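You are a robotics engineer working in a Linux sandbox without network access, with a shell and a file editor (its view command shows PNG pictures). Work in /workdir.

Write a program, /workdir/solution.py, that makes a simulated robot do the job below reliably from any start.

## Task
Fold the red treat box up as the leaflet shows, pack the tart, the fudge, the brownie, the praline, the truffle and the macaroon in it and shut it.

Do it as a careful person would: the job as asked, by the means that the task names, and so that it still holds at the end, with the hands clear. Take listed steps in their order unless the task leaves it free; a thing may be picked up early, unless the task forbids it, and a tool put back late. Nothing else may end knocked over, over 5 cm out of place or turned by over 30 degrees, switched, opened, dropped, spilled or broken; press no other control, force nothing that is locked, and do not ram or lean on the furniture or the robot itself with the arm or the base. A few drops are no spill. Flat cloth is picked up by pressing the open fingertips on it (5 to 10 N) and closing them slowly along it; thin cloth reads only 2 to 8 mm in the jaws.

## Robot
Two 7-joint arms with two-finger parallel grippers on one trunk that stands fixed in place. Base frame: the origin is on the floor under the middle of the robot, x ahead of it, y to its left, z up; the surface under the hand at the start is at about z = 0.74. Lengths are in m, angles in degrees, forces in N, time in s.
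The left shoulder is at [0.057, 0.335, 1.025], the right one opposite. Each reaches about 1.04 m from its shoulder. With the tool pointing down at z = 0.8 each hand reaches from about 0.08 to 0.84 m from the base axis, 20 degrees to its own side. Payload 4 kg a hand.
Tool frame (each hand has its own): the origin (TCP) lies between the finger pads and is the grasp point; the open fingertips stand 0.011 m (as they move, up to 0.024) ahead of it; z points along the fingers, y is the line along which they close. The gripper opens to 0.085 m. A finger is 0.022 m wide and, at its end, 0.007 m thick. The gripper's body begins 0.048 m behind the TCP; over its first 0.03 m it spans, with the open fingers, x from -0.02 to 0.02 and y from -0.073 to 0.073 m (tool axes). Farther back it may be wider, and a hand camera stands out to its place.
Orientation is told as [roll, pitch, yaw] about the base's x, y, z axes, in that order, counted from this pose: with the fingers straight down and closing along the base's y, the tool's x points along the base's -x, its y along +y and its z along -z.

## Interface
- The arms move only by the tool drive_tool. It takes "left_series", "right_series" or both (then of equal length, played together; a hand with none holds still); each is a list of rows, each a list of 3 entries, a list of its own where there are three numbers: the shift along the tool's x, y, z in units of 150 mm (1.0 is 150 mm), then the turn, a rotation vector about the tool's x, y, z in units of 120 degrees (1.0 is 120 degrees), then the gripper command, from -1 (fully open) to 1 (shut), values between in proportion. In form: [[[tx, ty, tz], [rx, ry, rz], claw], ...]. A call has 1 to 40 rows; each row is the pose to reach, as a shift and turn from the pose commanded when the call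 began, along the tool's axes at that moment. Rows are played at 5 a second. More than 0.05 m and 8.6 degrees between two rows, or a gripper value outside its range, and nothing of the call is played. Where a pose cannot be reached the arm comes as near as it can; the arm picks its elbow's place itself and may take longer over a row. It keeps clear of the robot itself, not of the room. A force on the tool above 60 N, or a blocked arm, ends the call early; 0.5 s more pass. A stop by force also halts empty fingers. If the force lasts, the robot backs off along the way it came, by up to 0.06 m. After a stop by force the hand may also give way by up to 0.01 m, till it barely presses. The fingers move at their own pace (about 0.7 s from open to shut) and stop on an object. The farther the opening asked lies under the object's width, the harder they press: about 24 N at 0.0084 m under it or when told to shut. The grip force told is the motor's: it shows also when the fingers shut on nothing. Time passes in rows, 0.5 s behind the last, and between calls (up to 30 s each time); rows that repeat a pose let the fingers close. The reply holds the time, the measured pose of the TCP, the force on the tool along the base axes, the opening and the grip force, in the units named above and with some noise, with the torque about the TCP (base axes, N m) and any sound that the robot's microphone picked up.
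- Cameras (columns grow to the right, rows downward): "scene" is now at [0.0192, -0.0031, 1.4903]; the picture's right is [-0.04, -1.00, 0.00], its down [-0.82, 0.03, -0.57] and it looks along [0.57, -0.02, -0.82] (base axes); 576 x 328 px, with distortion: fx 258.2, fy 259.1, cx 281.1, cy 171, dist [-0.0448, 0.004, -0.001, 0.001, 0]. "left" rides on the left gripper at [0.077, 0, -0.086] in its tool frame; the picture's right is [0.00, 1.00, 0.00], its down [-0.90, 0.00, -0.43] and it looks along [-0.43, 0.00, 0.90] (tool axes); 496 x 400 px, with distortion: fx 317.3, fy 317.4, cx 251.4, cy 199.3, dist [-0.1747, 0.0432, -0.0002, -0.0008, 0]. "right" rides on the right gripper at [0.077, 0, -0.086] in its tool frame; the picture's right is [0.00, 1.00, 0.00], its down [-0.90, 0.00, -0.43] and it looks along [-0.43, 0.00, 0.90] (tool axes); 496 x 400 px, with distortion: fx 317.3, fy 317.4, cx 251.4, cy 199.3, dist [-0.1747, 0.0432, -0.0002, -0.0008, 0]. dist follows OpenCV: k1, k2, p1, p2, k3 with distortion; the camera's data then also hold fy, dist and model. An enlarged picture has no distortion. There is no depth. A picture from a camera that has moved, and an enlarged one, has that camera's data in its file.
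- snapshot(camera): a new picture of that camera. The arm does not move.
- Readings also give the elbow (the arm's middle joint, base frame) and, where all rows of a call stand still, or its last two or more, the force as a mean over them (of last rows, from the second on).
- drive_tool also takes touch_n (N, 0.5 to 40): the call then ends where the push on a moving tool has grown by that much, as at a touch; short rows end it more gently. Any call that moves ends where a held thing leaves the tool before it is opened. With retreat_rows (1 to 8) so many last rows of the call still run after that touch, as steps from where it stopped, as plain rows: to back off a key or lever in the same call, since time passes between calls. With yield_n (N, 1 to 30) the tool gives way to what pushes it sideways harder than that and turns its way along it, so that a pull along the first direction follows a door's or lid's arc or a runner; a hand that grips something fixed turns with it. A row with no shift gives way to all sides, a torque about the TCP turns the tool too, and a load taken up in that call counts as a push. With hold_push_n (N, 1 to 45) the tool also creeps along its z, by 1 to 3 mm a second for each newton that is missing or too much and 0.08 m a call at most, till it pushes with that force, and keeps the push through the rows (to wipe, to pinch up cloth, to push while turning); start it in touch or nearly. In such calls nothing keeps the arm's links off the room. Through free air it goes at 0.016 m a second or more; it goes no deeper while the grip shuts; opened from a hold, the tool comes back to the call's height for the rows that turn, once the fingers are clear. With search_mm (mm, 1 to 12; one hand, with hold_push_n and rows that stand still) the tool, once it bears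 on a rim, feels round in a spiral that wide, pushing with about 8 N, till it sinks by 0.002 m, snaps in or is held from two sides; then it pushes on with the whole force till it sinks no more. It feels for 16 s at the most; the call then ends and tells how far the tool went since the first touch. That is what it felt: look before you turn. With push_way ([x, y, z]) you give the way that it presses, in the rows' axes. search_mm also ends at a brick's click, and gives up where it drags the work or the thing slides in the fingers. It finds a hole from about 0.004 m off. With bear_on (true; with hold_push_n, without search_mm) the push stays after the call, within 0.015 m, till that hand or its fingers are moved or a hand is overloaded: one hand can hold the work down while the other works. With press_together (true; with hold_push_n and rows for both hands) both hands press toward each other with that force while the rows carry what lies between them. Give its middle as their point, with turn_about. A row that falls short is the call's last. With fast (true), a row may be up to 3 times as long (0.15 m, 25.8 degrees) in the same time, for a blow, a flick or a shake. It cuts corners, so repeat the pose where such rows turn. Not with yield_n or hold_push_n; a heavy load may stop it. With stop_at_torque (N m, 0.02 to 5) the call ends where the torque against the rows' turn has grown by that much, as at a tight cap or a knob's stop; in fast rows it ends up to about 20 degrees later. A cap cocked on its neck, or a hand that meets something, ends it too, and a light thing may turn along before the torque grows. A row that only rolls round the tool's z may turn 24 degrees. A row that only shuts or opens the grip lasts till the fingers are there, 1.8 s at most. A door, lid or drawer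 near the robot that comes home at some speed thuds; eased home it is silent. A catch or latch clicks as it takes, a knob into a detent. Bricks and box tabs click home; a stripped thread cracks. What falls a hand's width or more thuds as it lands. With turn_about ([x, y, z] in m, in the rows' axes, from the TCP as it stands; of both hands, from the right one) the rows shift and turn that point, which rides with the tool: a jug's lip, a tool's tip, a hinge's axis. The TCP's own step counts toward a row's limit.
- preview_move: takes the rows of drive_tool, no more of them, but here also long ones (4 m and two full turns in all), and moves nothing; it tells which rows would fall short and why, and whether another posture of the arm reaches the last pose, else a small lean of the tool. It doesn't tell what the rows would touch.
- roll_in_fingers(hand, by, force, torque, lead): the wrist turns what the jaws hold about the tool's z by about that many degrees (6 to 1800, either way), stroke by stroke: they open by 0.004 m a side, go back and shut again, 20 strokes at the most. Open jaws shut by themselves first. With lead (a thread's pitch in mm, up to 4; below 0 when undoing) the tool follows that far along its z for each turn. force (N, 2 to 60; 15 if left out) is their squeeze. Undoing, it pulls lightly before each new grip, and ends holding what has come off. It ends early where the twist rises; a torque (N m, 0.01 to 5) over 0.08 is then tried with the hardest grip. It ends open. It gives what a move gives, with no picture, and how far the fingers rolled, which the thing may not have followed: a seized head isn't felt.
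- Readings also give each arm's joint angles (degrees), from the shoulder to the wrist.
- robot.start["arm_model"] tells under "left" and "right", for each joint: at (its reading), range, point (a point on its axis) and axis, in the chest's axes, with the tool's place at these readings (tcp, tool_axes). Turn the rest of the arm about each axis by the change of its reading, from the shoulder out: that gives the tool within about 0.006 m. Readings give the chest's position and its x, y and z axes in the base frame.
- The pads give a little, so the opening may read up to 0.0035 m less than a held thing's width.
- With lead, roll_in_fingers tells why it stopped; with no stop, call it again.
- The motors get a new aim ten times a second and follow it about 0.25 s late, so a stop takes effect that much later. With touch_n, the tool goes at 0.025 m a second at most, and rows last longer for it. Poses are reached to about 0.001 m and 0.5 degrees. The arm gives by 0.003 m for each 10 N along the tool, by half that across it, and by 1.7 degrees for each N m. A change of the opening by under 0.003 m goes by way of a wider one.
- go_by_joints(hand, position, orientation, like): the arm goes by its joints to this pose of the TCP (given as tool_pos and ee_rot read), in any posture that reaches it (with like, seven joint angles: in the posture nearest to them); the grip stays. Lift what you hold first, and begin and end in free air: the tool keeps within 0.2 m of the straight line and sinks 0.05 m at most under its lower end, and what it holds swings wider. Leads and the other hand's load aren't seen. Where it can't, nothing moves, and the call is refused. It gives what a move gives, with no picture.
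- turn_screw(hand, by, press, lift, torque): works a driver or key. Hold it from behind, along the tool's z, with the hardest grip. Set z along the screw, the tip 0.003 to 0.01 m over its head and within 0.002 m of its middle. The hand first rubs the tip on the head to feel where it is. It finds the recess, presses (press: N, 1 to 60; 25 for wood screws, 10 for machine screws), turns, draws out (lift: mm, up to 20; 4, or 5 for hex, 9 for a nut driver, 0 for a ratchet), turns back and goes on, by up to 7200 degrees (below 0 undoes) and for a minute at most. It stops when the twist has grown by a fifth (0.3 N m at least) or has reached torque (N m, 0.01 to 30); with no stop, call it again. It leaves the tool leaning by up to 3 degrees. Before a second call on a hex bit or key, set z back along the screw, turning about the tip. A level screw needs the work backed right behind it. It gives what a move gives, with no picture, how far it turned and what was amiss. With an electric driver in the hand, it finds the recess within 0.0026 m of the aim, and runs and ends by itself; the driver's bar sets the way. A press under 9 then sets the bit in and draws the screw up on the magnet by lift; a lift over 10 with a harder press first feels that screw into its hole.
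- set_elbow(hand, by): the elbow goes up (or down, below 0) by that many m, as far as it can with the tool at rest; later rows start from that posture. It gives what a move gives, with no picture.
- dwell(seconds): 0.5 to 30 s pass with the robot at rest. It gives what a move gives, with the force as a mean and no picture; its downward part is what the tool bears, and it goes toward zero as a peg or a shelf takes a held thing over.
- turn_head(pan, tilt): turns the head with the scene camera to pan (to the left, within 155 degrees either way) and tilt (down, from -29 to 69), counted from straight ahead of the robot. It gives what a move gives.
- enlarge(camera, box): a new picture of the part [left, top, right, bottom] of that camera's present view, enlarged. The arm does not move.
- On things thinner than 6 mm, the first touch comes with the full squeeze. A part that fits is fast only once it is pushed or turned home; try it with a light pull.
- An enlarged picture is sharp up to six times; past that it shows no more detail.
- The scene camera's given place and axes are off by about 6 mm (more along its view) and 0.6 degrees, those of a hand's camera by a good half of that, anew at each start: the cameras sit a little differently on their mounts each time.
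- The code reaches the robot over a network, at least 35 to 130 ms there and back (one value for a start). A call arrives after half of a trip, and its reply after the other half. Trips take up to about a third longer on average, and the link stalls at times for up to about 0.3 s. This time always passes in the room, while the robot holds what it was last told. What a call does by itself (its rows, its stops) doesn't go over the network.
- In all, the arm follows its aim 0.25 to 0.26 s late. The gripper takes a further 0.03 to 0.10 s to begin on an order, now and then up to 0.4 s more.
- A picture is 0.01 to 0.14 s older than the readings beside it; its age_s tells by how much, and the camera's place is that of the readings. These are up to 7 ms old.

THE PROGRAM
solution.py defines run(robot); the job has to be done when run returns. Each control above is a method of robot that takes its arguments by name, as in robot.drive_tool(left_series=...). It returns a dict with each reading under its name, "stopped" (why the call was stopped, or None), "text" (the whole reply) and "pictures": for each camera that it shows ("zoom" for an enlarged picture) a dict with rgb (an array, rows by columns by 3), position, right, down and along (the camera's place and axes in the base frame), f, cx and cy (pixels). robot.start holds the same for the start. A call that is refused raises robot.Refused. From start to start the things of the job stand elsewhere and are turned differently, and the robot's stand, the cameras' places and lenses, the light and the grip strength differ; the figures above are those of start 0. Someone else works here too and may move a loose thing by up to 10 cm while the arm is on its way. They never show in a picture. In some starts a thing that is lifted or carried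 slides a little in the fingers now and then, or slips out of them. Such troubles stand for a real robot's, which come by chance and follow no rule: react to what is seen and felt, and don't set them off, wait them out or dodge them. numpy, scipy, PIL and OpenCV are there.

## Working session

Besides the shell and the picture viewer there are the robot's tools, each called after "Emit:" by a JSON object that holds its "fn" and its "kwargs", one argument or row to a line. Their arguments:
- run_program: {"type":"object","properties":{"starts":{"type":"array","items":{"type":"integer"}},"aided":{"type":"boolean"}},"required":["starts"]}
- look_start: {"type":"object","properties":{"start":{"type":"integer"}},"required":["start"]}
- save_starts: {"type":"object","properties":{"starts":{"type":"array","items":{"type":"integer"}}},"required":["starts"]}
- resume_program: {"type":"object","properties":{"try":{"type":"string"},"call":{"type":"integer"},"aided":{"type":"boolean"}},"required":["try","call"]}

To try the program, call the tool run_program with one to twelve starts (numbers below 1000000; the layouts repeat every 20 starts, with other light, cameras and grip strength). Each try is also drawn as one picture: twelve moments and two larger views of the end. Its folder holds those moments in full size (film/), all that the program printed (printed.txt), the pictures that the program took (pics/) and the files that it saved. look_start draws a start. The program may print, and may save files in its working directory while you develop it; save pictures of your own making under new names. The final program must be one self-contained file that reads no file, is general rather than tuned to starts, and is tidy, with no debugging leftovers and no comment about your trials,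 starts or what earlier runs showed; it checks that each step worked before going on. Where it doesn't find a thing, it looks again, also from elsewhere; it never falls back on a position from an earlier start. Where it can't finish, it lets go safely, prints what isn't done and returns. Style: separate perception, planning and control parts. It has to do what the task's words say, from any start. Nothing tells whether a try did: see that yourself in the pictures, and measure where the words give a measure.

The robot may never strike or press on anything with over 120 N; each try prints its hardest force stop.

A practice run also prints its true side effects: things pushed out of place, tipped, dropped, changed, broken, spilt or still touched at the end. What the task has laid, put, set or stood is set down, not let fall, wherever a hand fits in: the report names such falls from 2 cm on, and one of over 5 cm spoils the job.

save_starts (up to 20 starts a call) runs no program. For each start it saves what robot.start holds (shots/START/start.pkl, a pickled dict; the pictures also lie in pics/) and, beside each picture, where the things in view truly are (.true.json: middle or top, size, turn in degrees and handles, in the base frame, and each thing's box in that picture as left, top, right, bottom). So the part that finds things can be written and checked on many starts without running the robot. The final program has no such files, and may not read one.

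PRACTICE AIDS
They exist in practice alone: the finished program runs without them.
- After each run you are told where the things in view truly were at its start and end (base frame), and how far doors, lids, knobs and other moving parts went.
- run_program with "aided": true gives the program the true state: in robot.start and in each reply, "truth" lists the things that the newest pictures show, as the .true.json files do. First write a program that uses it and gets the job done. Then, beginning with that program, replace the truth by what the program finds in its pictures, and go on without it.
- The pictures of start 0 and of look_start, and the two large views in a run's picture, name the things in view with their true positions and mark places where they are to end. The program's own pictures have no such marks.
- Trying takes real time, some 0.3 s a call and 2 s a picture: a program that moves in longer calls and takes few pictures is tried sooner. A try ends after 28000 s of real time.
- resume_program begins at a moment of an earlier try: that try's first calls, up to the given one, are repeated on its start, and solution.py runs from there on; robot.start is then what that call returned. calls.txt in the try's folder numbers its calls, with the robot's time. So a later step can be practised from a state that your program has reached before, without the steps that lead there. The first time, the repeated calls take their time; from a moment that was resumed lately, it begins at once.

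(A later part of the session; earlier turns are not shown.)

```bash
cd /workdir; ls; ls my | head -80; wc -l src/*.py; cat my/all.sh; cat src/mk.sh; cat my/extra.py
```

```text
__pycache__
my
pics
runs
shots
solution.py
src
start0
all.sh
blank.png
c1.py
cal.pkl
chk.py
ctl.py
e1.py
e2.py
e3.py
e4.py
e5.py
extra.py
fk.py
geo.py
lib.py
m1.png
m2.png
mk.sh
o1.py
p.sh
q.sh
r.sh
r1.py
r2.py
r3.py
r4.py
r5.py
r6.py
r7.py
reg_new.pkl
reg_old.pkl
src_047
src_050
src_055
src_058
steps.py
t1.py
t10.py
t11.py
t12.py
t13.py
t14.py
t15.py
t16.py
t17.py
t18.py
t19.py
t2.py
t20.py
t21.py
t22.py
t23.py
t3.py
t4.py
t5.py
t6.py
t7.py
t8.py
t9.py
tp.py
tp2.py
tp3.py
v.py
   125 src/a_geometry.py
   176 src/b_model.py
   434 src/c_perception.py
   275 src/d_planning.py
   104 src/dev.py
   154 src/e_control.py
   659 src/f_job.py
  1927 total
ALL="['find_blank','slide_blank','fold_sides','fold_ears','fold_front','fold_wings','raise_back','pack','shut_lid']"
#!/bin/bash
# usage: mk.sh "python list of steps" [step run_dir[@call]...]
cd /workdir
cat src/a_*.py src/b_*.py src/c_*.py src/d_*.py src/e_*.py src/f_*.py src/dev.py > solution.py
[ -f my/extra.py ] && cat my/extra.py >> solution.py
steps=$1; step=$2; shift; shift; S=""
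for a in "$@"; do
  d=${a%@*}; st=$step; [[ $d == *:* ]] && st=${d#*:} && d=${d%:*}
  R=$(grep "'step': '$st'" runs/$d/states.txt | head -1); n=$(echo $R | grep -o "'n': [0-9]*" | cut -c6-)
  if [[ $a == *@* ]]; then n=${a#*@}; R="dict($R, n=$n, aim={})"; fi
  t=$(awk -v n=$n '$1==n{print $2}' runs/$d/calls.txt); echo "resume $d call $n t $t"; S="$S ($t, $R),"
done
printf "\n\ndef run(robot):\n    S = [%s]\n    dev_run(robot, $steps, min(S, key=lambda s: abs(s[0] - robot.start['time']))[1] if S else None)\n" "$S" >> solution.py
python3 -m py_compile solution.py


_carry_in = Job.carry_in
_drops, _rng = {}, [None]
def _dropping(self, tr):
    H, h = self.hands, tr.hand
    if _rng[0] is None: _rng[0] = np.random.default_rng(int(H.reply['time'] * 1000))
    rng = _rng[0]; n = _drops[tr.name] = _drops.get(tr.name, 0) + 1
    if rng.random() > (0.85 if n == 1 else 0.15): return _carry_in(self, tr)
    op = H.aim[h].opening; way = tr.carrying(self.frame, tr.grasp, op)
    if rng.random() < 0.3:
        way += [way[-1].moved(-UP * rng.uniform(0, .04))] * 2; k = len(way) - 1; tilt = 0
    else:
        k = int(len(way) * rng.uniform(0.1, 1) ** 0.6); k = min(max(k, 1), len(way) - 1); tilt = rng.uniform(-20, 50)
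    p = way[k - 1]; ax = turn(p.axes[:, 1], -tilt * np.sign(np.cross(p.axes[:, 1], -p.axes[:, 2]) @ p.axes[:, 0])) @ p.axes
    T = lambda q, o: Pose(q.tip + UP * 0.006 * (tilt > 0), ax, o)
    log('NOTE drop', tr.name, 'at', fmt(self.frame.local(p.tip), 1000), 'tilt %.0f' % tilt)
    try:
        self.move(h, *way[:k], T(p, op), T(p, op + .02), *[T(q, op + .02) for q in way[k:k + 2]], slack=.1)
    except Failure as e: log('NOTE drop failed', e)
    q = H.aim[h]; self.move(h, Pose(q.tip, p.axes, op), Pose(q.tip, p.axes, op), slack=.1)
Job.carry_in = _dropping
```

```bash
cd /workdir; mv my/extra.py my/extra_drop.py; cat src/a_geometry.py src/b_model.py src/c_perception.py
```

```text
"""Fold a roll-end treat box, pack six treats in it and shut it.

Parts: geometry and the model of the box; perception; planning; control; the job's steps.
Box axes: origin under the middle of the floor, y towards the front wall, z up.
"""
from contextlib import suppress

import cv2
import numpy as np
from scipy.optimize import least_squares
from scipy.spatial.transform import Rotation

# ======================================================================================
# Geometry
# ======================================================================================

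UP = np.array([0.0, 0.0, 1.0])
TOOL_DOWN = np.diag([-1.0, 1.0, -1.0])
SHOULDER = {"left": np.array([0.057, 0.335, 1.025]), "right": np.array([0.057, -0.335, 1.025])}
ROUGH_TABLE_HEIGHT = 0.74
MAX_OPENING = 0.085
HALF_FINGER = 0.011
WRIST_TO_TCP = 0.3095
WRIST_RANGE = (0.255, 0.705)  # from the shoulder
GIVE = 0.0006  # m that an arm gives for each N
SPRAWL = 0.4  # share of that by which a hand that presses down strays away from its shoulder


class Failure(Exception):
    """A step did not work."""


class Blocked(Failure):
    """An arm could not follow its aim."""


def vec(*v):
    return np.array(v, float)


def norm(v):
    return float(np.linalg.norm(v))


def unit(v):
    return np.asarray(v, float) / norm(v)


def cosd(a):
    return np.cos(np.radians(a))


def sind(a):
    return np.sin(np.radians(a))


def wrap(degrees, period=360):
    return (degrees + period / 2) % period - period / 2


def turn(axis, degrees):
    return cv2.Rodrigues(unit(axis) * np.radians(degrees))[0]


def tip_reach(opening):
    """How far the fingertips stand ahead of the TCP."""
    return float(np.interp(opening, [0, 0.02, 0.04, 0.06, 0.075, 0.085],
                           [0.024, 0.0236, 0.0222, 0.0188, 0.0148, 0.011]))


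class Pose:
    """A hand's pose, told by the point midway between its fingertips."""

    def __init__(self, tip, axes, opening=0.0):
        self.tip, self.axes, self.opening = np.asarray(tip, float), axes, opening

    @property
    def tcp(self):
        return self.tip - self.axes[:, 2] * tip_reach(self.opening)

    @property
    def wrist(self):
        return self.tcp - self.axes[:, 2] * WRIST_TO_TCP

    def behind(self, distance, x=0.0, y=0.0):
        """A point of the hand, so far up from its fingertips."""
        return self.tip + self.axes @ vec(x, y, -distance)

    def moved(self, shift):
        return Pose(self.tip + shift, self.axes, self.opening)

    def at_height(self, z):
        return self.moved(UP * (z - self.tip[2]))

    def opened(self, opening):
        return Pose(self.tip, self.axes, opening)


class Frame:
    """A place and heading on the table."""

    def __init__(self, origin, yaw):
        self.origin, self.yaw, self.axes = np.asarray(origin, float), float(yaw), turn(UP, yaw)

    def point(self, p):
        return self.origin + self.way(p)

    def way(self, d):
        return np.asarray(d, float) @ self.axes.T

    def local(self, p):
        return (np.asarray(p, float) - self.origin) @ self.axes

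    def tool(self, yaw, lean=(0, 0)):
        """Tool axes: fingers down, turned by yaw, the wrist leaning so many degrees towards x and y."""
        tilt = cv2.Rodrigues(np.radians([-lean[1], lean[0], 0.0]))[0]
        return self.axes @ tilt @ turn(UP, yaw) @ TOOL_DOWN

    def pose(self, p, yaw=180, lean=(0, 0), opening=0.0):
        return Pose(self.point(p), self.tool(yaw, lean), opening)

    def towards(self, other, share):
        return Frame(self.origin + (other.origin - self.origin) * share,
                     self.yaw + wrap(other.yaw - self.yaw) * share)

# --------------------------------------------------------------------------------------
# The box: stiff panels, told by their corners on the flat blank, that turn about folds
# --------------------------------------------------------------------------------------

CARD = 0.003
HALF_WIDTH, HALF_DEPTH = 0.0915, 0.0965
WALL = 0.0553
EAR_FOLD = 0.0932
LID_FOLD, FLAP_FOLD, WING_FOLD = -0.1518, -0.335, 0.087
SIDES = {-1: "near", 1: "far"}
ENDS = {-1: "back", 1: "front"}


class Panel:
    """A convex piece of card whose first two corners span the fold that joins it to its parent."""

    def __init__(self, parent, corners):
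        self.parent = parent
        self.corners = np.array([[x, y, CARD / 2] for x, y in corners])
        self.runs = np.roll(self.corners, -1, axis=0) - self.corners
        outward = np.array([unit(np.cross(run, UP)) for run in self.runs])
        outward *= np.sign(outward[0] @ (self.corners[0] - self.corners.mean(axis=0)))
        self.out = -outward[0]
        self.length = float(np.max((self.corners - self.corners[0]) @ self.out))
        self.normals = np.vstack([outward, UP, -UP])
        self.offsets = np.append(np.sum(outward * self.corners, axis=1), [CARD, 0.0])
        self.is_cut = np.append(np.arange(len(corners)) > 0, [False, False])
        rim = [(corner + run * t + UP * face, unit(run))
               for corner, run in zip(self.corners, self.runs) if norm(run) > 0.012
               for t in np.linspace(0, 1, int(norm(run) / 0.007) + 2)[1:-1] for face in (-CARD / 2, CARD / 2)]
        self.rim, self.rim_way = map(np.array, zip(*rim))


def symmetric(half):
    """Corners of a panel that lies across the blank's long axis, from those on one side."""
    return [(-half[0][0], half[0][1])] + half + [(-x, y) for x, y in half[:0:-1]]


def cut_blank():
    top = HALF_DEPTH + WALL
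    panels = {
        "floor": Panel(None, symmetric([(HALF_WIDTH, -HALF_DEPTH), (HALF_WIDTH, HALF_DEPTH)])),
        "front wall": Panel("floor", symmetric([(HALF_WIDTH, HALF_DEPTH), (HALF_WIDTH, top)])),
        "wall top": Panel("front wall", symmetric([(0.088, top), (0.088, 0.1583)])),
        "inner wall": Panel("wall top", symmetric([(0.088, 0.1583), (0.086, 0.2097)])),
        "back wall": Panel("floor", symmetric([(HALF_WIDTH, -HALF_DEPTH), (HALF_WIDTH, LID_FOLD)])),
        "lid": Panel("back wall", symmetric([(WING_FOLD, LID_FOLD), (WING_FOLD, FLAP_FOLD)])),
        "flap": Panel("lid", symmetric([(0.082, FLAP_FOLD), (0.070, -0.3815)]))}
    side = [(HALF_WIDTH, -EAR_FOLD), (HALF_WIDTH, EAR_FOLD), (0.146, EAR_FOLD), (0.146, -EAR_FOLD)]
    ear = [(0.094, EAR_FOLD), (0.144, EAR_FOLD), (0.144, 0.134), (0.134, 0.1525), (0.094, 0.1525)]
    tab = [(0.033, 0.2097), (0.067, 0.2097), (0.067, 0.2127), (0.033, 0.2127)]
    wing = [(WING_FOLD, -0.328), (WING_FOLD, -0.156), (0.102, -0.164), (0.121, -0.182), (0.1335, -0.209), (0.1335, -0.31)]
    for sx, name in SIDES.items():
        panels[name + " side"] = Panel("floor", [(sx * x, y) for x, y in side])
        panels[name + " tab"] = Panel("inner wall", [(sx * x, y) for x, y in tab])
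        panels[name + " wing"] = Panel("lid", [(sx * x, y) for x, y in wing])
        for sy, end in ENDS.items():
            panels["%s %s ear" % (name, end)] = Panel(name + " side", [(sx * x, sy * y) for x, y in ear])
    for panel in panels.values():
        if panel.parent and panel.length > CARD * 2:
            parent = panels[panel.parent]
            parent.is_cut &= parent.normals @ panel.out < 0.99
    return panels


PANELS = cut_blank()


def with_offspring(names, apart=()):
    """The named panels and all that they carry, but for those that are set apart and their offspring."""
    family = list(names)
    for name, panel in PANELS.items():
        if panel.parent in family and name not in (*family, *apart):
            family.append(name)
    return family


class Box:
    """Where the box is and how far each panel is folded."""

    def __init__(self, frame, angles=None):
        self.frame, self.angles = frame, angles or dict.fromkeys(PANELS, 0.0)
        self.places = {"floor": (frame.axes, frame.origin)}
        for name, panel in PANELS.items():
            if panel.parent:
                axes, origin = self.places[panel.parent]
                fold, pivot = turn(vec(panel.out[1], -panel.out[0], 0), self.angles[name]), panel.corners[0]
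                self.places[name] = (axes @ fold, origin + axes @ (pivot - fold @ pivot))

    def folded(self, angles):
        return Box(self.frame, {**self.angles, **angles})

    def point(self, name, p):
        """Where points of a panel, told as on the flat blank, are now."""
        axes, origin = self.places[name]
        return origin + np.asarray(p, float) @ axes.T

    def cast(self, eye, rays):
        """For rays from one point: the panel that each meets first ("" for none), and whether on a red face."""
        depth, met, red = np.full(len(rays), np.inf), np.full(len(rays), "", object), np.zeros(len(rays), bool)
        for name, panel in PANELS.items():
            axes, origin = self.places[name]
            normals = panel.normals @ axes.T
            slope = rays @ normals.T + 1e-12
            at = (panel.offsets - normals @ (eye - origin)) / slope
            enters = np.where(slope < 0, at, -np.inf)
            entry = enters.max(axis=1)
            hit = (entry > 0) & (entry < depth) & (entry < np.where(slope > 0, at, np.inf).min(axis=1))
            depth[hit], met[hit], red[hit] = entry[hit], name, ~panel.is_cut[enters[hit].argmax(axis=1)]
        return met, red

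    def encloses(self, point):
        return np.abs(self.frame.local(point)[:2]).max() < HALF_WIDTH


# --------------------------------------------------------------------------------------
# The treats
# --------------------------------------------------------------------------------------


class Treat:
    """A kind of treat, lying one way up.

    size: length, width, height; slot: its place in the box; profile, of a round one: shares of its height, each with
    the share of its width there; grip: the opening that holds it gently; tint: its colour beside the table's.
    """

    def __init__(self, size, slot, profile=None, grip=None, tint=None):
        self.size, self.slot, self.profile, self.grip, self.tint = vec(*size), vec(*slot[:2], CARD), profile, grip, tint
        self.width, self.height = size[1:]
        self.is_round, self.is_upright = profile is not None, tint is not None
        around = np.arange(0, 360, 22.5) if self.is_round else np.arange(45, 360, 90)
        ring = np.stack([cosd(around), sind(around), 0 * around], axis=1)
        self.outline = (ring if self.is_round else np.sign(ring)) * self.size / 2
        self.shape = np.vstack([self.outline * wide + UP * self.height * high for high, wide in profile or ((0, 1), (1, 1))])

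    def tumbled(self):
        """The treat as a fall may leave it, upside down or on edge; neither its colour nor its grip is known then."""
        if self.is_round:
            return [Treat(self.size, self.slot, [(1 - high, wide) for high, wide in self.profile])]
        return [Treat(self.size, self.slot), Treat(self.size[[0, 2, 1]], self.slot)]

    def grips(self, span):
        """The openings to try, one after another, on the treat where it is so wide."""
        if self.is_upright and span < self.width + 0.004:
            return self.grip - np.arange(3) * 0.0015
        return np.arange(span + 0.008, self.size.min() - 0.007, -0.002)


class Piece(Frame):
    """A treat where it lies: the origin is under its middle, x runs along its length."""

    def __init__(self, treat, origin, yaw):
        super().__init__(origin, yaw)
        self.treat, self.corners = treat, self.point(treat.shape)

    def carried(self, before, after):
        """The piece once what it lies on has gone from one frame to another."""
        return Piece(self.treat, after.point(before.local(self.origin)), self.yaw + after.yaw - before.yaw)

    def distance(self, points):
        x, y, z = np.moveaxis(np.abs(self.local(points)), -1, 0)
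        half = self.treat.size / 2
        level = np.hypot(x, y) - half[0] if self.treat.is_round else np.maximum(x - half[0], y - half[1])
        return np.maximum(level, z - self.treat.height)


TREATS = {
    "tart": Treat((0.048, 0.047, 0.018), (-0.053, 0.024), ((0, 0.75), (0.9, 1)), 0.0425, (-0.55, 0.5, 0.25)),
    "fudge": Treat((0.048, 0.034, 0.018), (-0.053, -0.035), None, 0.0305, (0.33, 0.17, 0.1)),
    "brownie": Treat((0.042, 0.042, 0.018), (0.0, 0.027), None, 0.038, (-0.7, 0.32, -0.01)),
    "praline": Treat((0.048, 0.047, 0.017), (0.053, 0.024), ((0, 0.85), (0.5, 1), (0.85, 0.85)), 0.0435, (-0.05, 0.385, 0.255)),
    "truffle": Treat((0.033, 0.032, 0.026), (0.053, -0.035), ((0, 0.7), (0.55, 1), (0.8, 0.75), (1, 0.2)), 0.029, (-0.75, 0.38, 0.03)),
    "macaroon": Treat((0.041, 0.040, 0.025), (0.0, -0.034), ((0, 0.8), (0.25, 1), (0.7, 1), (1, 0.55)), 0.037, (0.2, 0.26, 0.15))}


# ======================================================================================
# Perception
# ======================================================================================

CAMERA_SPREAD = {"scene": (0.007, 0.7), "left": (0.004, 0.4), "right": (0.004, 0.4)}  # m, degrees
PROBE = 1.6  # pixels to either side of an edge at which its two colours are read
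WORST_MISFIT = 3.4


def sample(image, pixels, outside=0.0):
    flat = np.asarray(pixels, np.float32).reshape(-1, pixels.shape[-2], 2)
    values = cv2.remap(image, flat[..., 0], flat[..., 1], cv2.INTER_LINEAR, borderValue=outside)
    return values.reshape(pixels.shape[:-1] + image.shape[2:])


class View:
    """A picture, its camera, and the balls that stand for the arms in it."""

    def __init__(self, camera, picture, arms, error):
        self.camera, self.picture, self.arms = camera, picture, arms
        self.rgb = cv2.GaussianBlur(picture["rgb"].astype(np.float32), (0, 0), 0.6)
        red, green = self.rgb[..., 0], self.rgb[..., 1]
        self.redness, self.red_light = (red - green) / (red + green + 12), red - 1.1 * green
        self.size = vec(*self.rgb.shape[1::-1])
        self.focal = vec(picture["f"], picture.get("fy", picture["f"]))
        self.centre = vec(picture["cx"], picture["cy"])
        self.distortion = np.asarray(picture.get("dist", np.zeros(5)), float)
        self.mount(error)

    def mount(self, error):
        """Correct the camera's told place by a shift and a turn in its own axes."""
        told = np.array([self.picture[key] for key in ("right", "down", "along")]).T
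        self.eye = np.array(self.picture["position"]) + told @ error[:3]
        self.axes = told @ cv2.Rodrigues(np.radians(error[3:]))[0]

    def project(self, points):
        local = (points - self.eye) @ self.axes
        plane = np.clip(local[..., :2] / np.maximum(local[..., 2:], 1e-3), -1.5, 1.5)
        (k1, k2, p1, p2, k3), x, y = self.distortion, plane[..., 0], plane[..., 1]
        r2 = x * x + y * y
        skew = np.stack([2 * p1 * x * y + p2 * (r2 + 2 * x * x), p1 * (r2 + 2 * y * y) + 2 * p2 * x * y], axis=-1)
        return (plane * (1 + r2 * (k1 + r2 * (k2 + r2 * k3)))[..., None] + skew) * self.focal + self.centre

    def shows(self, points, margin=4):
        """Which points lie in the picture and are not hidden by an arm."""
< truncated lines 347-451 >
...reaches:
        box, softness = model(values), reach / 0.002
        found = [edges for edges in (Edges(view, box, names).find(reach) for view in views) if len(edges)]
        if found:
            values = least_squares(residuals, values, method="lm", diff_step=None, max_nfev=12 * len(values)).x
    return model(values)


def agreement(views, box, names, play=0.0):
    return np.concatenate([Edges(view, box, names).agreement(play) for view in views])


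def search_fold(views, box, family, low, high):
    """The box with the first of these panels at the angle for which the pictures best show their rims."""
    step = min(1.5, np.degrees(0.0025 / PANELS[family[0]].length))
    trials = [box.folded({family[0]: angle}) for angle in np.arange(low, high + 0.1, step)]
    return max(trials, key=lambda trial: np.sum(agreement(views, trial, family, play=2.5) - 0.35))


class Plan:
    """A view redrawn as seen from straight above, true for what lies at one height."""

    def __init__(self, view, low, high, height, pixel):
        self.low, self.pixel, self.height = vec(*low), pixel, height
        x, y = np.meshgrid(*(np.arange(a, b, pixel) for a, b in zip(low, high)), indexing="ij")
        self.points = points = np.stack([x, y, np.full_like(x, height)], axis=-1)
        pixels = view.project(points)
        self.rgb, self.redness = sample(view.rgb, pixels), sample(view.redness, pixels)
        self.shown = view.shows(points, margin=1)
        self.eye = view.eye

    def cells(self, points):
        """Columns and rows of points given in the base frame."""
        return ((np.asarray(points)[..., :2] - self.low) / self.pixel)[..., ::-1]

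    def place(self, cell):
        return np.append(self.low + np.asarray(cell)[::-1] * self.pixel, self.height)

    def at_height(self, points, height):
        """Where the lines of sight through these points pass a height."""
        rays = points - self.eye
        return self.eye + rays * ((height - self.eye[2]) / np.minimum(rays[..., 2:], -0.02))

    def covered(self, *solids):
        """What convex solids, each told by its corners, cover."""
        mask = np.zeros(self.shown.shape, np.uint8)
        for corners in solids:
            cells = np.round(self.cells(self.at_height(corners, self.height)) * 16).astype(np.int32)
            cv2.fillConvexPoly(mask, cv2.convexHull(cells), 1, shift=4)
        return mask

    def silhouette(self, box):
        return self.covered(*(box.point(name, panel.corners) for name, panel in PANELS.items()))


def grown(mask, cells):
    return cv2.dilate(mask.astype(np.uint8), cv2.getStructuringElement(cv2.MORPH_ELLIPSE, (2 * cells + 1,) * 2)) > 0


def find_box(view, box, reach, swing):
    """Look for the box's red shape within reach (m) and swing (degrees) of where it was."""
    origin, size = box.frame.origin, 0.45
    plan = Plan(view, origin[:2] - reach - size, origin[:2] + reach + size, origin[2], 0.005)
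    picture = (np.clip((plan.redness - 0.26) / 0.08, -1, 1) * plan.shown).astype(np.float32)
    rim, best = int(reach / plan.pixel), (-np.inf, box)
    for yaw in wrap(box.frame.yaw + np.arange(-swing, swing, 3.0)):
        shape = plan.silhouette(Box(Frame(origin, yaw), box.angles))[rim:-rim, rim:-rim]
        template = (2.0 * shape - grown(shape, 5)).astype(np.float32)
        _, score, _, cell = cv2.minMaxLoc(cv2.matchTemplate(picture, template, cv2.TM_CCORR))
        if score > best[0]:
            shift = (vec(*cell[::-1]) - rim) * plan.pixel
            best = (score, Box(Frame(origin + vec(*shift, 0), yaw), box.angles))
    return best[1]


class Table:
    """The table top as the scene camera shows it: where it ends, and what stands on it."""

    def __init__(self, view, box):
        self.plan = plan = Plan(view, (0.1, -0.95), (1.05, 0.65), box.frame.origin[2], 0.005)
        card = plan.silhouette(box)
        beside = -plan.redness[grown(card, 8) & ~grown(card, 2) & plan.shown]
        green = plan.shown & (-plan.redness > np.percentile(beside, 60) - 0.05)
        broad = cv2.morphologyEx((green | grown(card, 2)).astype(np.uint8), cv2.MORPH_OPEN, np.ones((9, 9)))
        labels = cv2.connectedComponents(broad)[1]
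        whole = green & (labels == np.bincount(labels[card > 0]).argmax())
        self.top = cv2.fillConvexPoly(np.zeros_like(card), cv2.convexHull(cv2.findNonZero(whole.astype(np.uint8))), 1) > 0
        self.free = self.top & (green | grown(card, 2))
        self.leaflet = grown(~grown(~(self.top & plan.shown & ~self.free), 7), 7)

    def _depth(self, mask, points):
        inside, outside = (cv2.distanceTransform(m.astype(np.uint8), cv2.DIST_L2, 5) for m in (mask, ~mask))
        depth = (inside - outside - np.where(mask, 0.5, -0.5)).astype(np.float32) * self.plan.pixel
        return sample(depth, self.plan.cells(points), outside=-0.2)

    def room(self, points):
        """How far points are from anything but the box, or from the table's edge; below 0 where they are not clear."""
        return self._depth(self.free, points)

    def support(self, points):
        """How far points lie inside the table's edge."""
        return self._depth(self.top, points)

    def off_leaflet(self, points):
        """How far points are in front of the leaflet, which leans back."""
        return np.minimum(self._depth(~self.leaflet, points), 0.2) + 0.45 * (points[..., 2] - self.plan.height)


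def tint(rgb):
    """Lightness, red over green and green over blue, all as logarithms."""
    red, green, blue = np.moveaxis(np.log(rgb + 6.0), -1, 0)
    return np.stack([(red + green + blue) / 3, red - green, green - blue], axis=-1)


def hull(points):
    """The outline round points of a plan in mm, its area and its middle."""
    outline = cv2.convexHull((points[:, :2] * 1000).astype(np.float32))
    moments = cv2.moments(outline)
    return outline, moments["m00"], vec(moments["m10"], moments["m01"], 0) / moments["m00"] / 1000


class Blob:
    """A patch in a plan that is neither table nor card, or one end of such a patch."""

    def __init__(self, plan, mask, colour, is_whole):
        self.plan, self.tint, self.is_whole = plan, colour, is_whole
        self.outline, self.area, middle = hull(plan.points[mask])
        self.middle = middle + UP * plan.height
        self.fullness = min(1.0, mask.sum() * (plan.pixel * 1000) ** 2 / self.area / 1.03)

    def as_treat(self, treat, box):
        """How badly the patch fits a treat, and the piece that it would be."""
        def seen_at(place):
            return hull(self.plan.at_height(place.point(treat.shape), self.plan.height))

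        def overlap(place):
            outline, area, _ = seen_at(place)
            common = cv2.intersectConvexConvex(outline, self.outline)[0]
            return common / (area + self.area - common)

        foot = vec(*self.middle[:2], box.frame.origin[2] + CARD * box.encloses(self.middle))
        foot += (self.middle - seen_at(Frame(foot, 0))[2]) * (1, 1, 0)
        place = max((Frame(foot, yaw) for yaw in ([0] if treat.is_round else range(0, 180, 3))), key=overlap)
        colour = norm((self.tint - treat.tint) / (0.3, 0.1, 0.15)) if treat.is_upright else 1.6 + max(0.15 - self.tint[1], 0) / 0.04
        return colour + 7 * (1 - overlap(place) * self.fullness) + 0.4 * (not self.is_whole), Piece(treat, place.origin, place.yaw)


def strangeness(plan, card, bare):
    """How far each cell's colour is from the table's and the card's, 1 being clearly apart; and the table's tint."""
    tints = tint(plan.rgb)
    ground = np.median(tints[bare], axis=0)
    around = cv2.medianBlur((np.where(bare, tints[..., 0], ground[0]) * 40).astype(np.uint8), 61) / 40
    from_table = np.maximum.reduce([(tints[..., 0] - np.maximum(around, ground[0])) / 0.26,
                                    (tints[..., 1] - ground[1]) / 0.13, (tints[..., 2] - ground[2]) / 0.26])
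    reds = tints[plan.shown & card & (plan.redness > 0.3)]
    red = np.median(reds, axis=0) if len(reds) > 200 else ground + (0, 1.1, 0)
    from_card = np.maximum((red[1] - tints[..., 1]) / 0.33, (tints[..., 2] - red[2]) / 0.55)
    return np.minimum(np.where(grown(~card, 4), from_table, 9), np.where(grown(card, 4), from_card, 9)), ground


def ends_of(plan, patch):
    """The two ends of a patch that is long enough for two treats, cut off at several lengths."""
    spots = plan.points[..., :2]
    along = spots @ np.linalg.eigh(np.cov(spots[patch].T))[1][:, 1]
    low, high = along[patch].min(), along[patch].max()
    return [patch & (depth < length) for depth in (along - low, high - along) for length in (0.034, 0.042, 0.049)
            if high - low > max(0.064, length + 0.018)]


def find_blobs(view, box, table, middle, reach, known):
    """Patches of a treat's size on the table or in the box, within reach (m) of a point, apart from known pieces."""
    plan = Plan(view, middle[:2] - reach, middle[:2] + reach, box.frame.origin[2] + 0.011, 0.0015)
    card, support = plan.silhouette(box) > 0, table.support(plan.points)
    seen = plan.shown & (support > 0)
    bare = seen & ~grown(card, 6) & (plan.redness < 0.06)
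    if bare.sum() < 200:
        return []
    strange, ground = strangeness(plan, card, bare)
    seen &= plan.covered(*(piece.corners for piece in known)) == 0
    blobs = []
    for level in (0.75, 1.0, 1.5):
        mask = (seen & (strange > level)).astype(np.uint8)
        for hole in cv2.findContours(mask, cv2.RETR_LIST, cv2.CHAIN_APPROX_SIMPLE)[0]:
            if cv2.contourArea(hole) * plan.pixel ** 2 < 0.002:
                cv2.drawContours(mask, [hole], 0, 1, cv2.FILLED)
        count, labels = cv2.connectedComponents(grown(~grown(mask == 0, 4), 4).astype(np.uint8))
        for patch in (labels == label for label in range(1, count)):
            whole = plan.shown[grown(patch, 2)].all() and patch[1:-1, 1:-1].sum() == patch.sum()
            alone = support[patch].mean() > 0.015 and np.median(strange[grown(patch, 6) & ~grown(patch, 2)]) < 0.7
            if whole and alone and patch.sum() * plan.pixel ** 2 < 0.008:
                parts = [patch] + ([] if card[grown(patch, 4)].any() else ends_of(plan, patch))
                blobs += [Blob(plan, grown(part, 1) & (mask > 0), tint(plan.rgb[~grown(~part, 2)].mean(axis=0)) - ground, part is patch)
                          for part in parts if 0.0003 < part.sum() * plan.pixel ** 2 < 0.004]
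    return blobs


def surprise(last, piece):
    """What it adds to a piece's misfit that the treat was last seen elsewhere, or takes off that it was seen there."""
    return 0.0 if last is None else (-1.5, 0.5, np.inf)[np.searchsorted([0.025, 0.13], norm(last.origin - piece.origin))]


def name_blobs(blobs, expected, fallen, box):
    """The treats that these patches can be; expected gives each as it was last seen, or None. Fallen ones may lie any way up."""
    fits, found = [], {}
    for name, last in expected.items():
        for treat in [TREATS[name]] + (TREATS[name].tumbled() if name in fallen else []):
            for misfit, piece in (blob.as_treat(treat, box) for blob in blobs):
                fits.append((misfit + surprise(last, piece), name, piece)); piece.misfit = misfit
    for misfit, name, piece in sorted(fits, key=lambda fit: fit[0]):
        if misfit < WORST_MISFIT and name not in found and all(norm(piece.origin - taken.origin) > 0.025 for taken in found.values()):
            found[name] = piece
    return found


def red_beyond(view, box):
    """The area (m2) of card that a view shows close round the model's outline, but outside it."""
    plan = Plan(view, box.frame.origin[:2] - 0.25, box.frame.origin[:2] + 0.25, box.frame.origin[2], 0.001)
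    card = plan.silhouette(box)
    return np.sum(grown(card, 25) & ~grown(card, 4) & plan.shown & (plan.redness > 0.26)) * plan.pixel ** 2


class Eyes:
    """Takes pictures and keeps track of the box in them."""

    def __init__(self, robot, hands):
        self.robot, self.hands = robot, hands
        self.errors = {camera: np.zeros(6) for camera in CAMERA_SPREAD}
        self.wide = None

    def snap(self, camera):
        picture = self.robot.snapshot(camera=camera)["pictures"][camera]
        view = View(camera, picture, self.hands.balls(), self.errors[camera])
        self.wide = view if camera == "scene" else self.wide
        return view

    def zoom(self, points, margin=9):
        pixels = self.wide.project(points)
        low = np.clip(pixels.min(axis=0) - margin, 0, self.wide.size - 40)
        high = np.clip(pixels.max(axis=0) + margin, low + 40, self.wide.size)
        picture = self.robot.enlarge(camera="scene", box=[int(v) for v in (*low, *high)])["pictures"]["zoom"]
        return View("scene", picture, self.hands.balls(), self.errors["scene"])

    def zoom_on(self, box):
        return self.zoom(np.vstack([box.point(name, panel.corners) for name, panel in PANELS.items()]))

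    @staticmethod
    def _steady(views, box, names, reaches):
        """The box fitted by the named panels, and whether the pictures bear it out."""
        box = fit_box(views, box, names, [name for name in names if box.angles[name]], reaches=reaches)
        marks = agreement(views, box, names)
        return box, marks.sum() > 25 and marks.mean() > 0.6

    def locate(self, box, names, reach):
        """Search the table for the box."""
        box = find_box(self.snap("scene"), box, reach, 60)
        box, sure = self._steady([self.zoom_on(box)], box, names, (0.016, 0.008, 0.004, 0.002))
        if not sure:
            raise Failure("the box is not to be seen")
        return box

    def calibrate(self, views, box):
        """Find the cameras' true mounts from several views of the flat blank."""
        errors = dict(self.errors)
        box = fit_box(views, box, list(PANELS), errors=errors, reaches=(0.02, 0.012, 0.008, 0.004, 0.002, 0.002))
        for view in views:
            edges = Edges(view, box, list(PANELS))
            expected = len(edges)
            if len(edges.find(0.002)) <= 0.6 * expected:
                raise Failure("the cameras do not agree on where the blank is")
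        self.errors = errors
        self.wide.mount(errors["scene"])
        return box

    def survey(self, box, search, hands=()):
        """The box as it is now; search gives the range of angles of each panel that may have moved."""
        steady = [name for name in PANELS if name not in with_offspring(search)]
        views = [self.zoom_on(box)] + [self.snap(hand) for hand in hands]
        fitted, sure = self._steady(views, box, steady, (0.008, 0.004, 0.002))
        if not sure:
            fitted = self.locate(box, steady, 0.2)
            views[0] = self.zoom_on(fitted)
        for name, (low, high) in search.items():
            fitted = search_fold(views, fitted, with_offspring([name], search), low, high)
        folds = [name for name in PANELS if fitted.angles[name] or name in search]
        return fit_box(views, fitted, list(PANELS), folds, reaches=(0.003, 0.003, 0.002))
```

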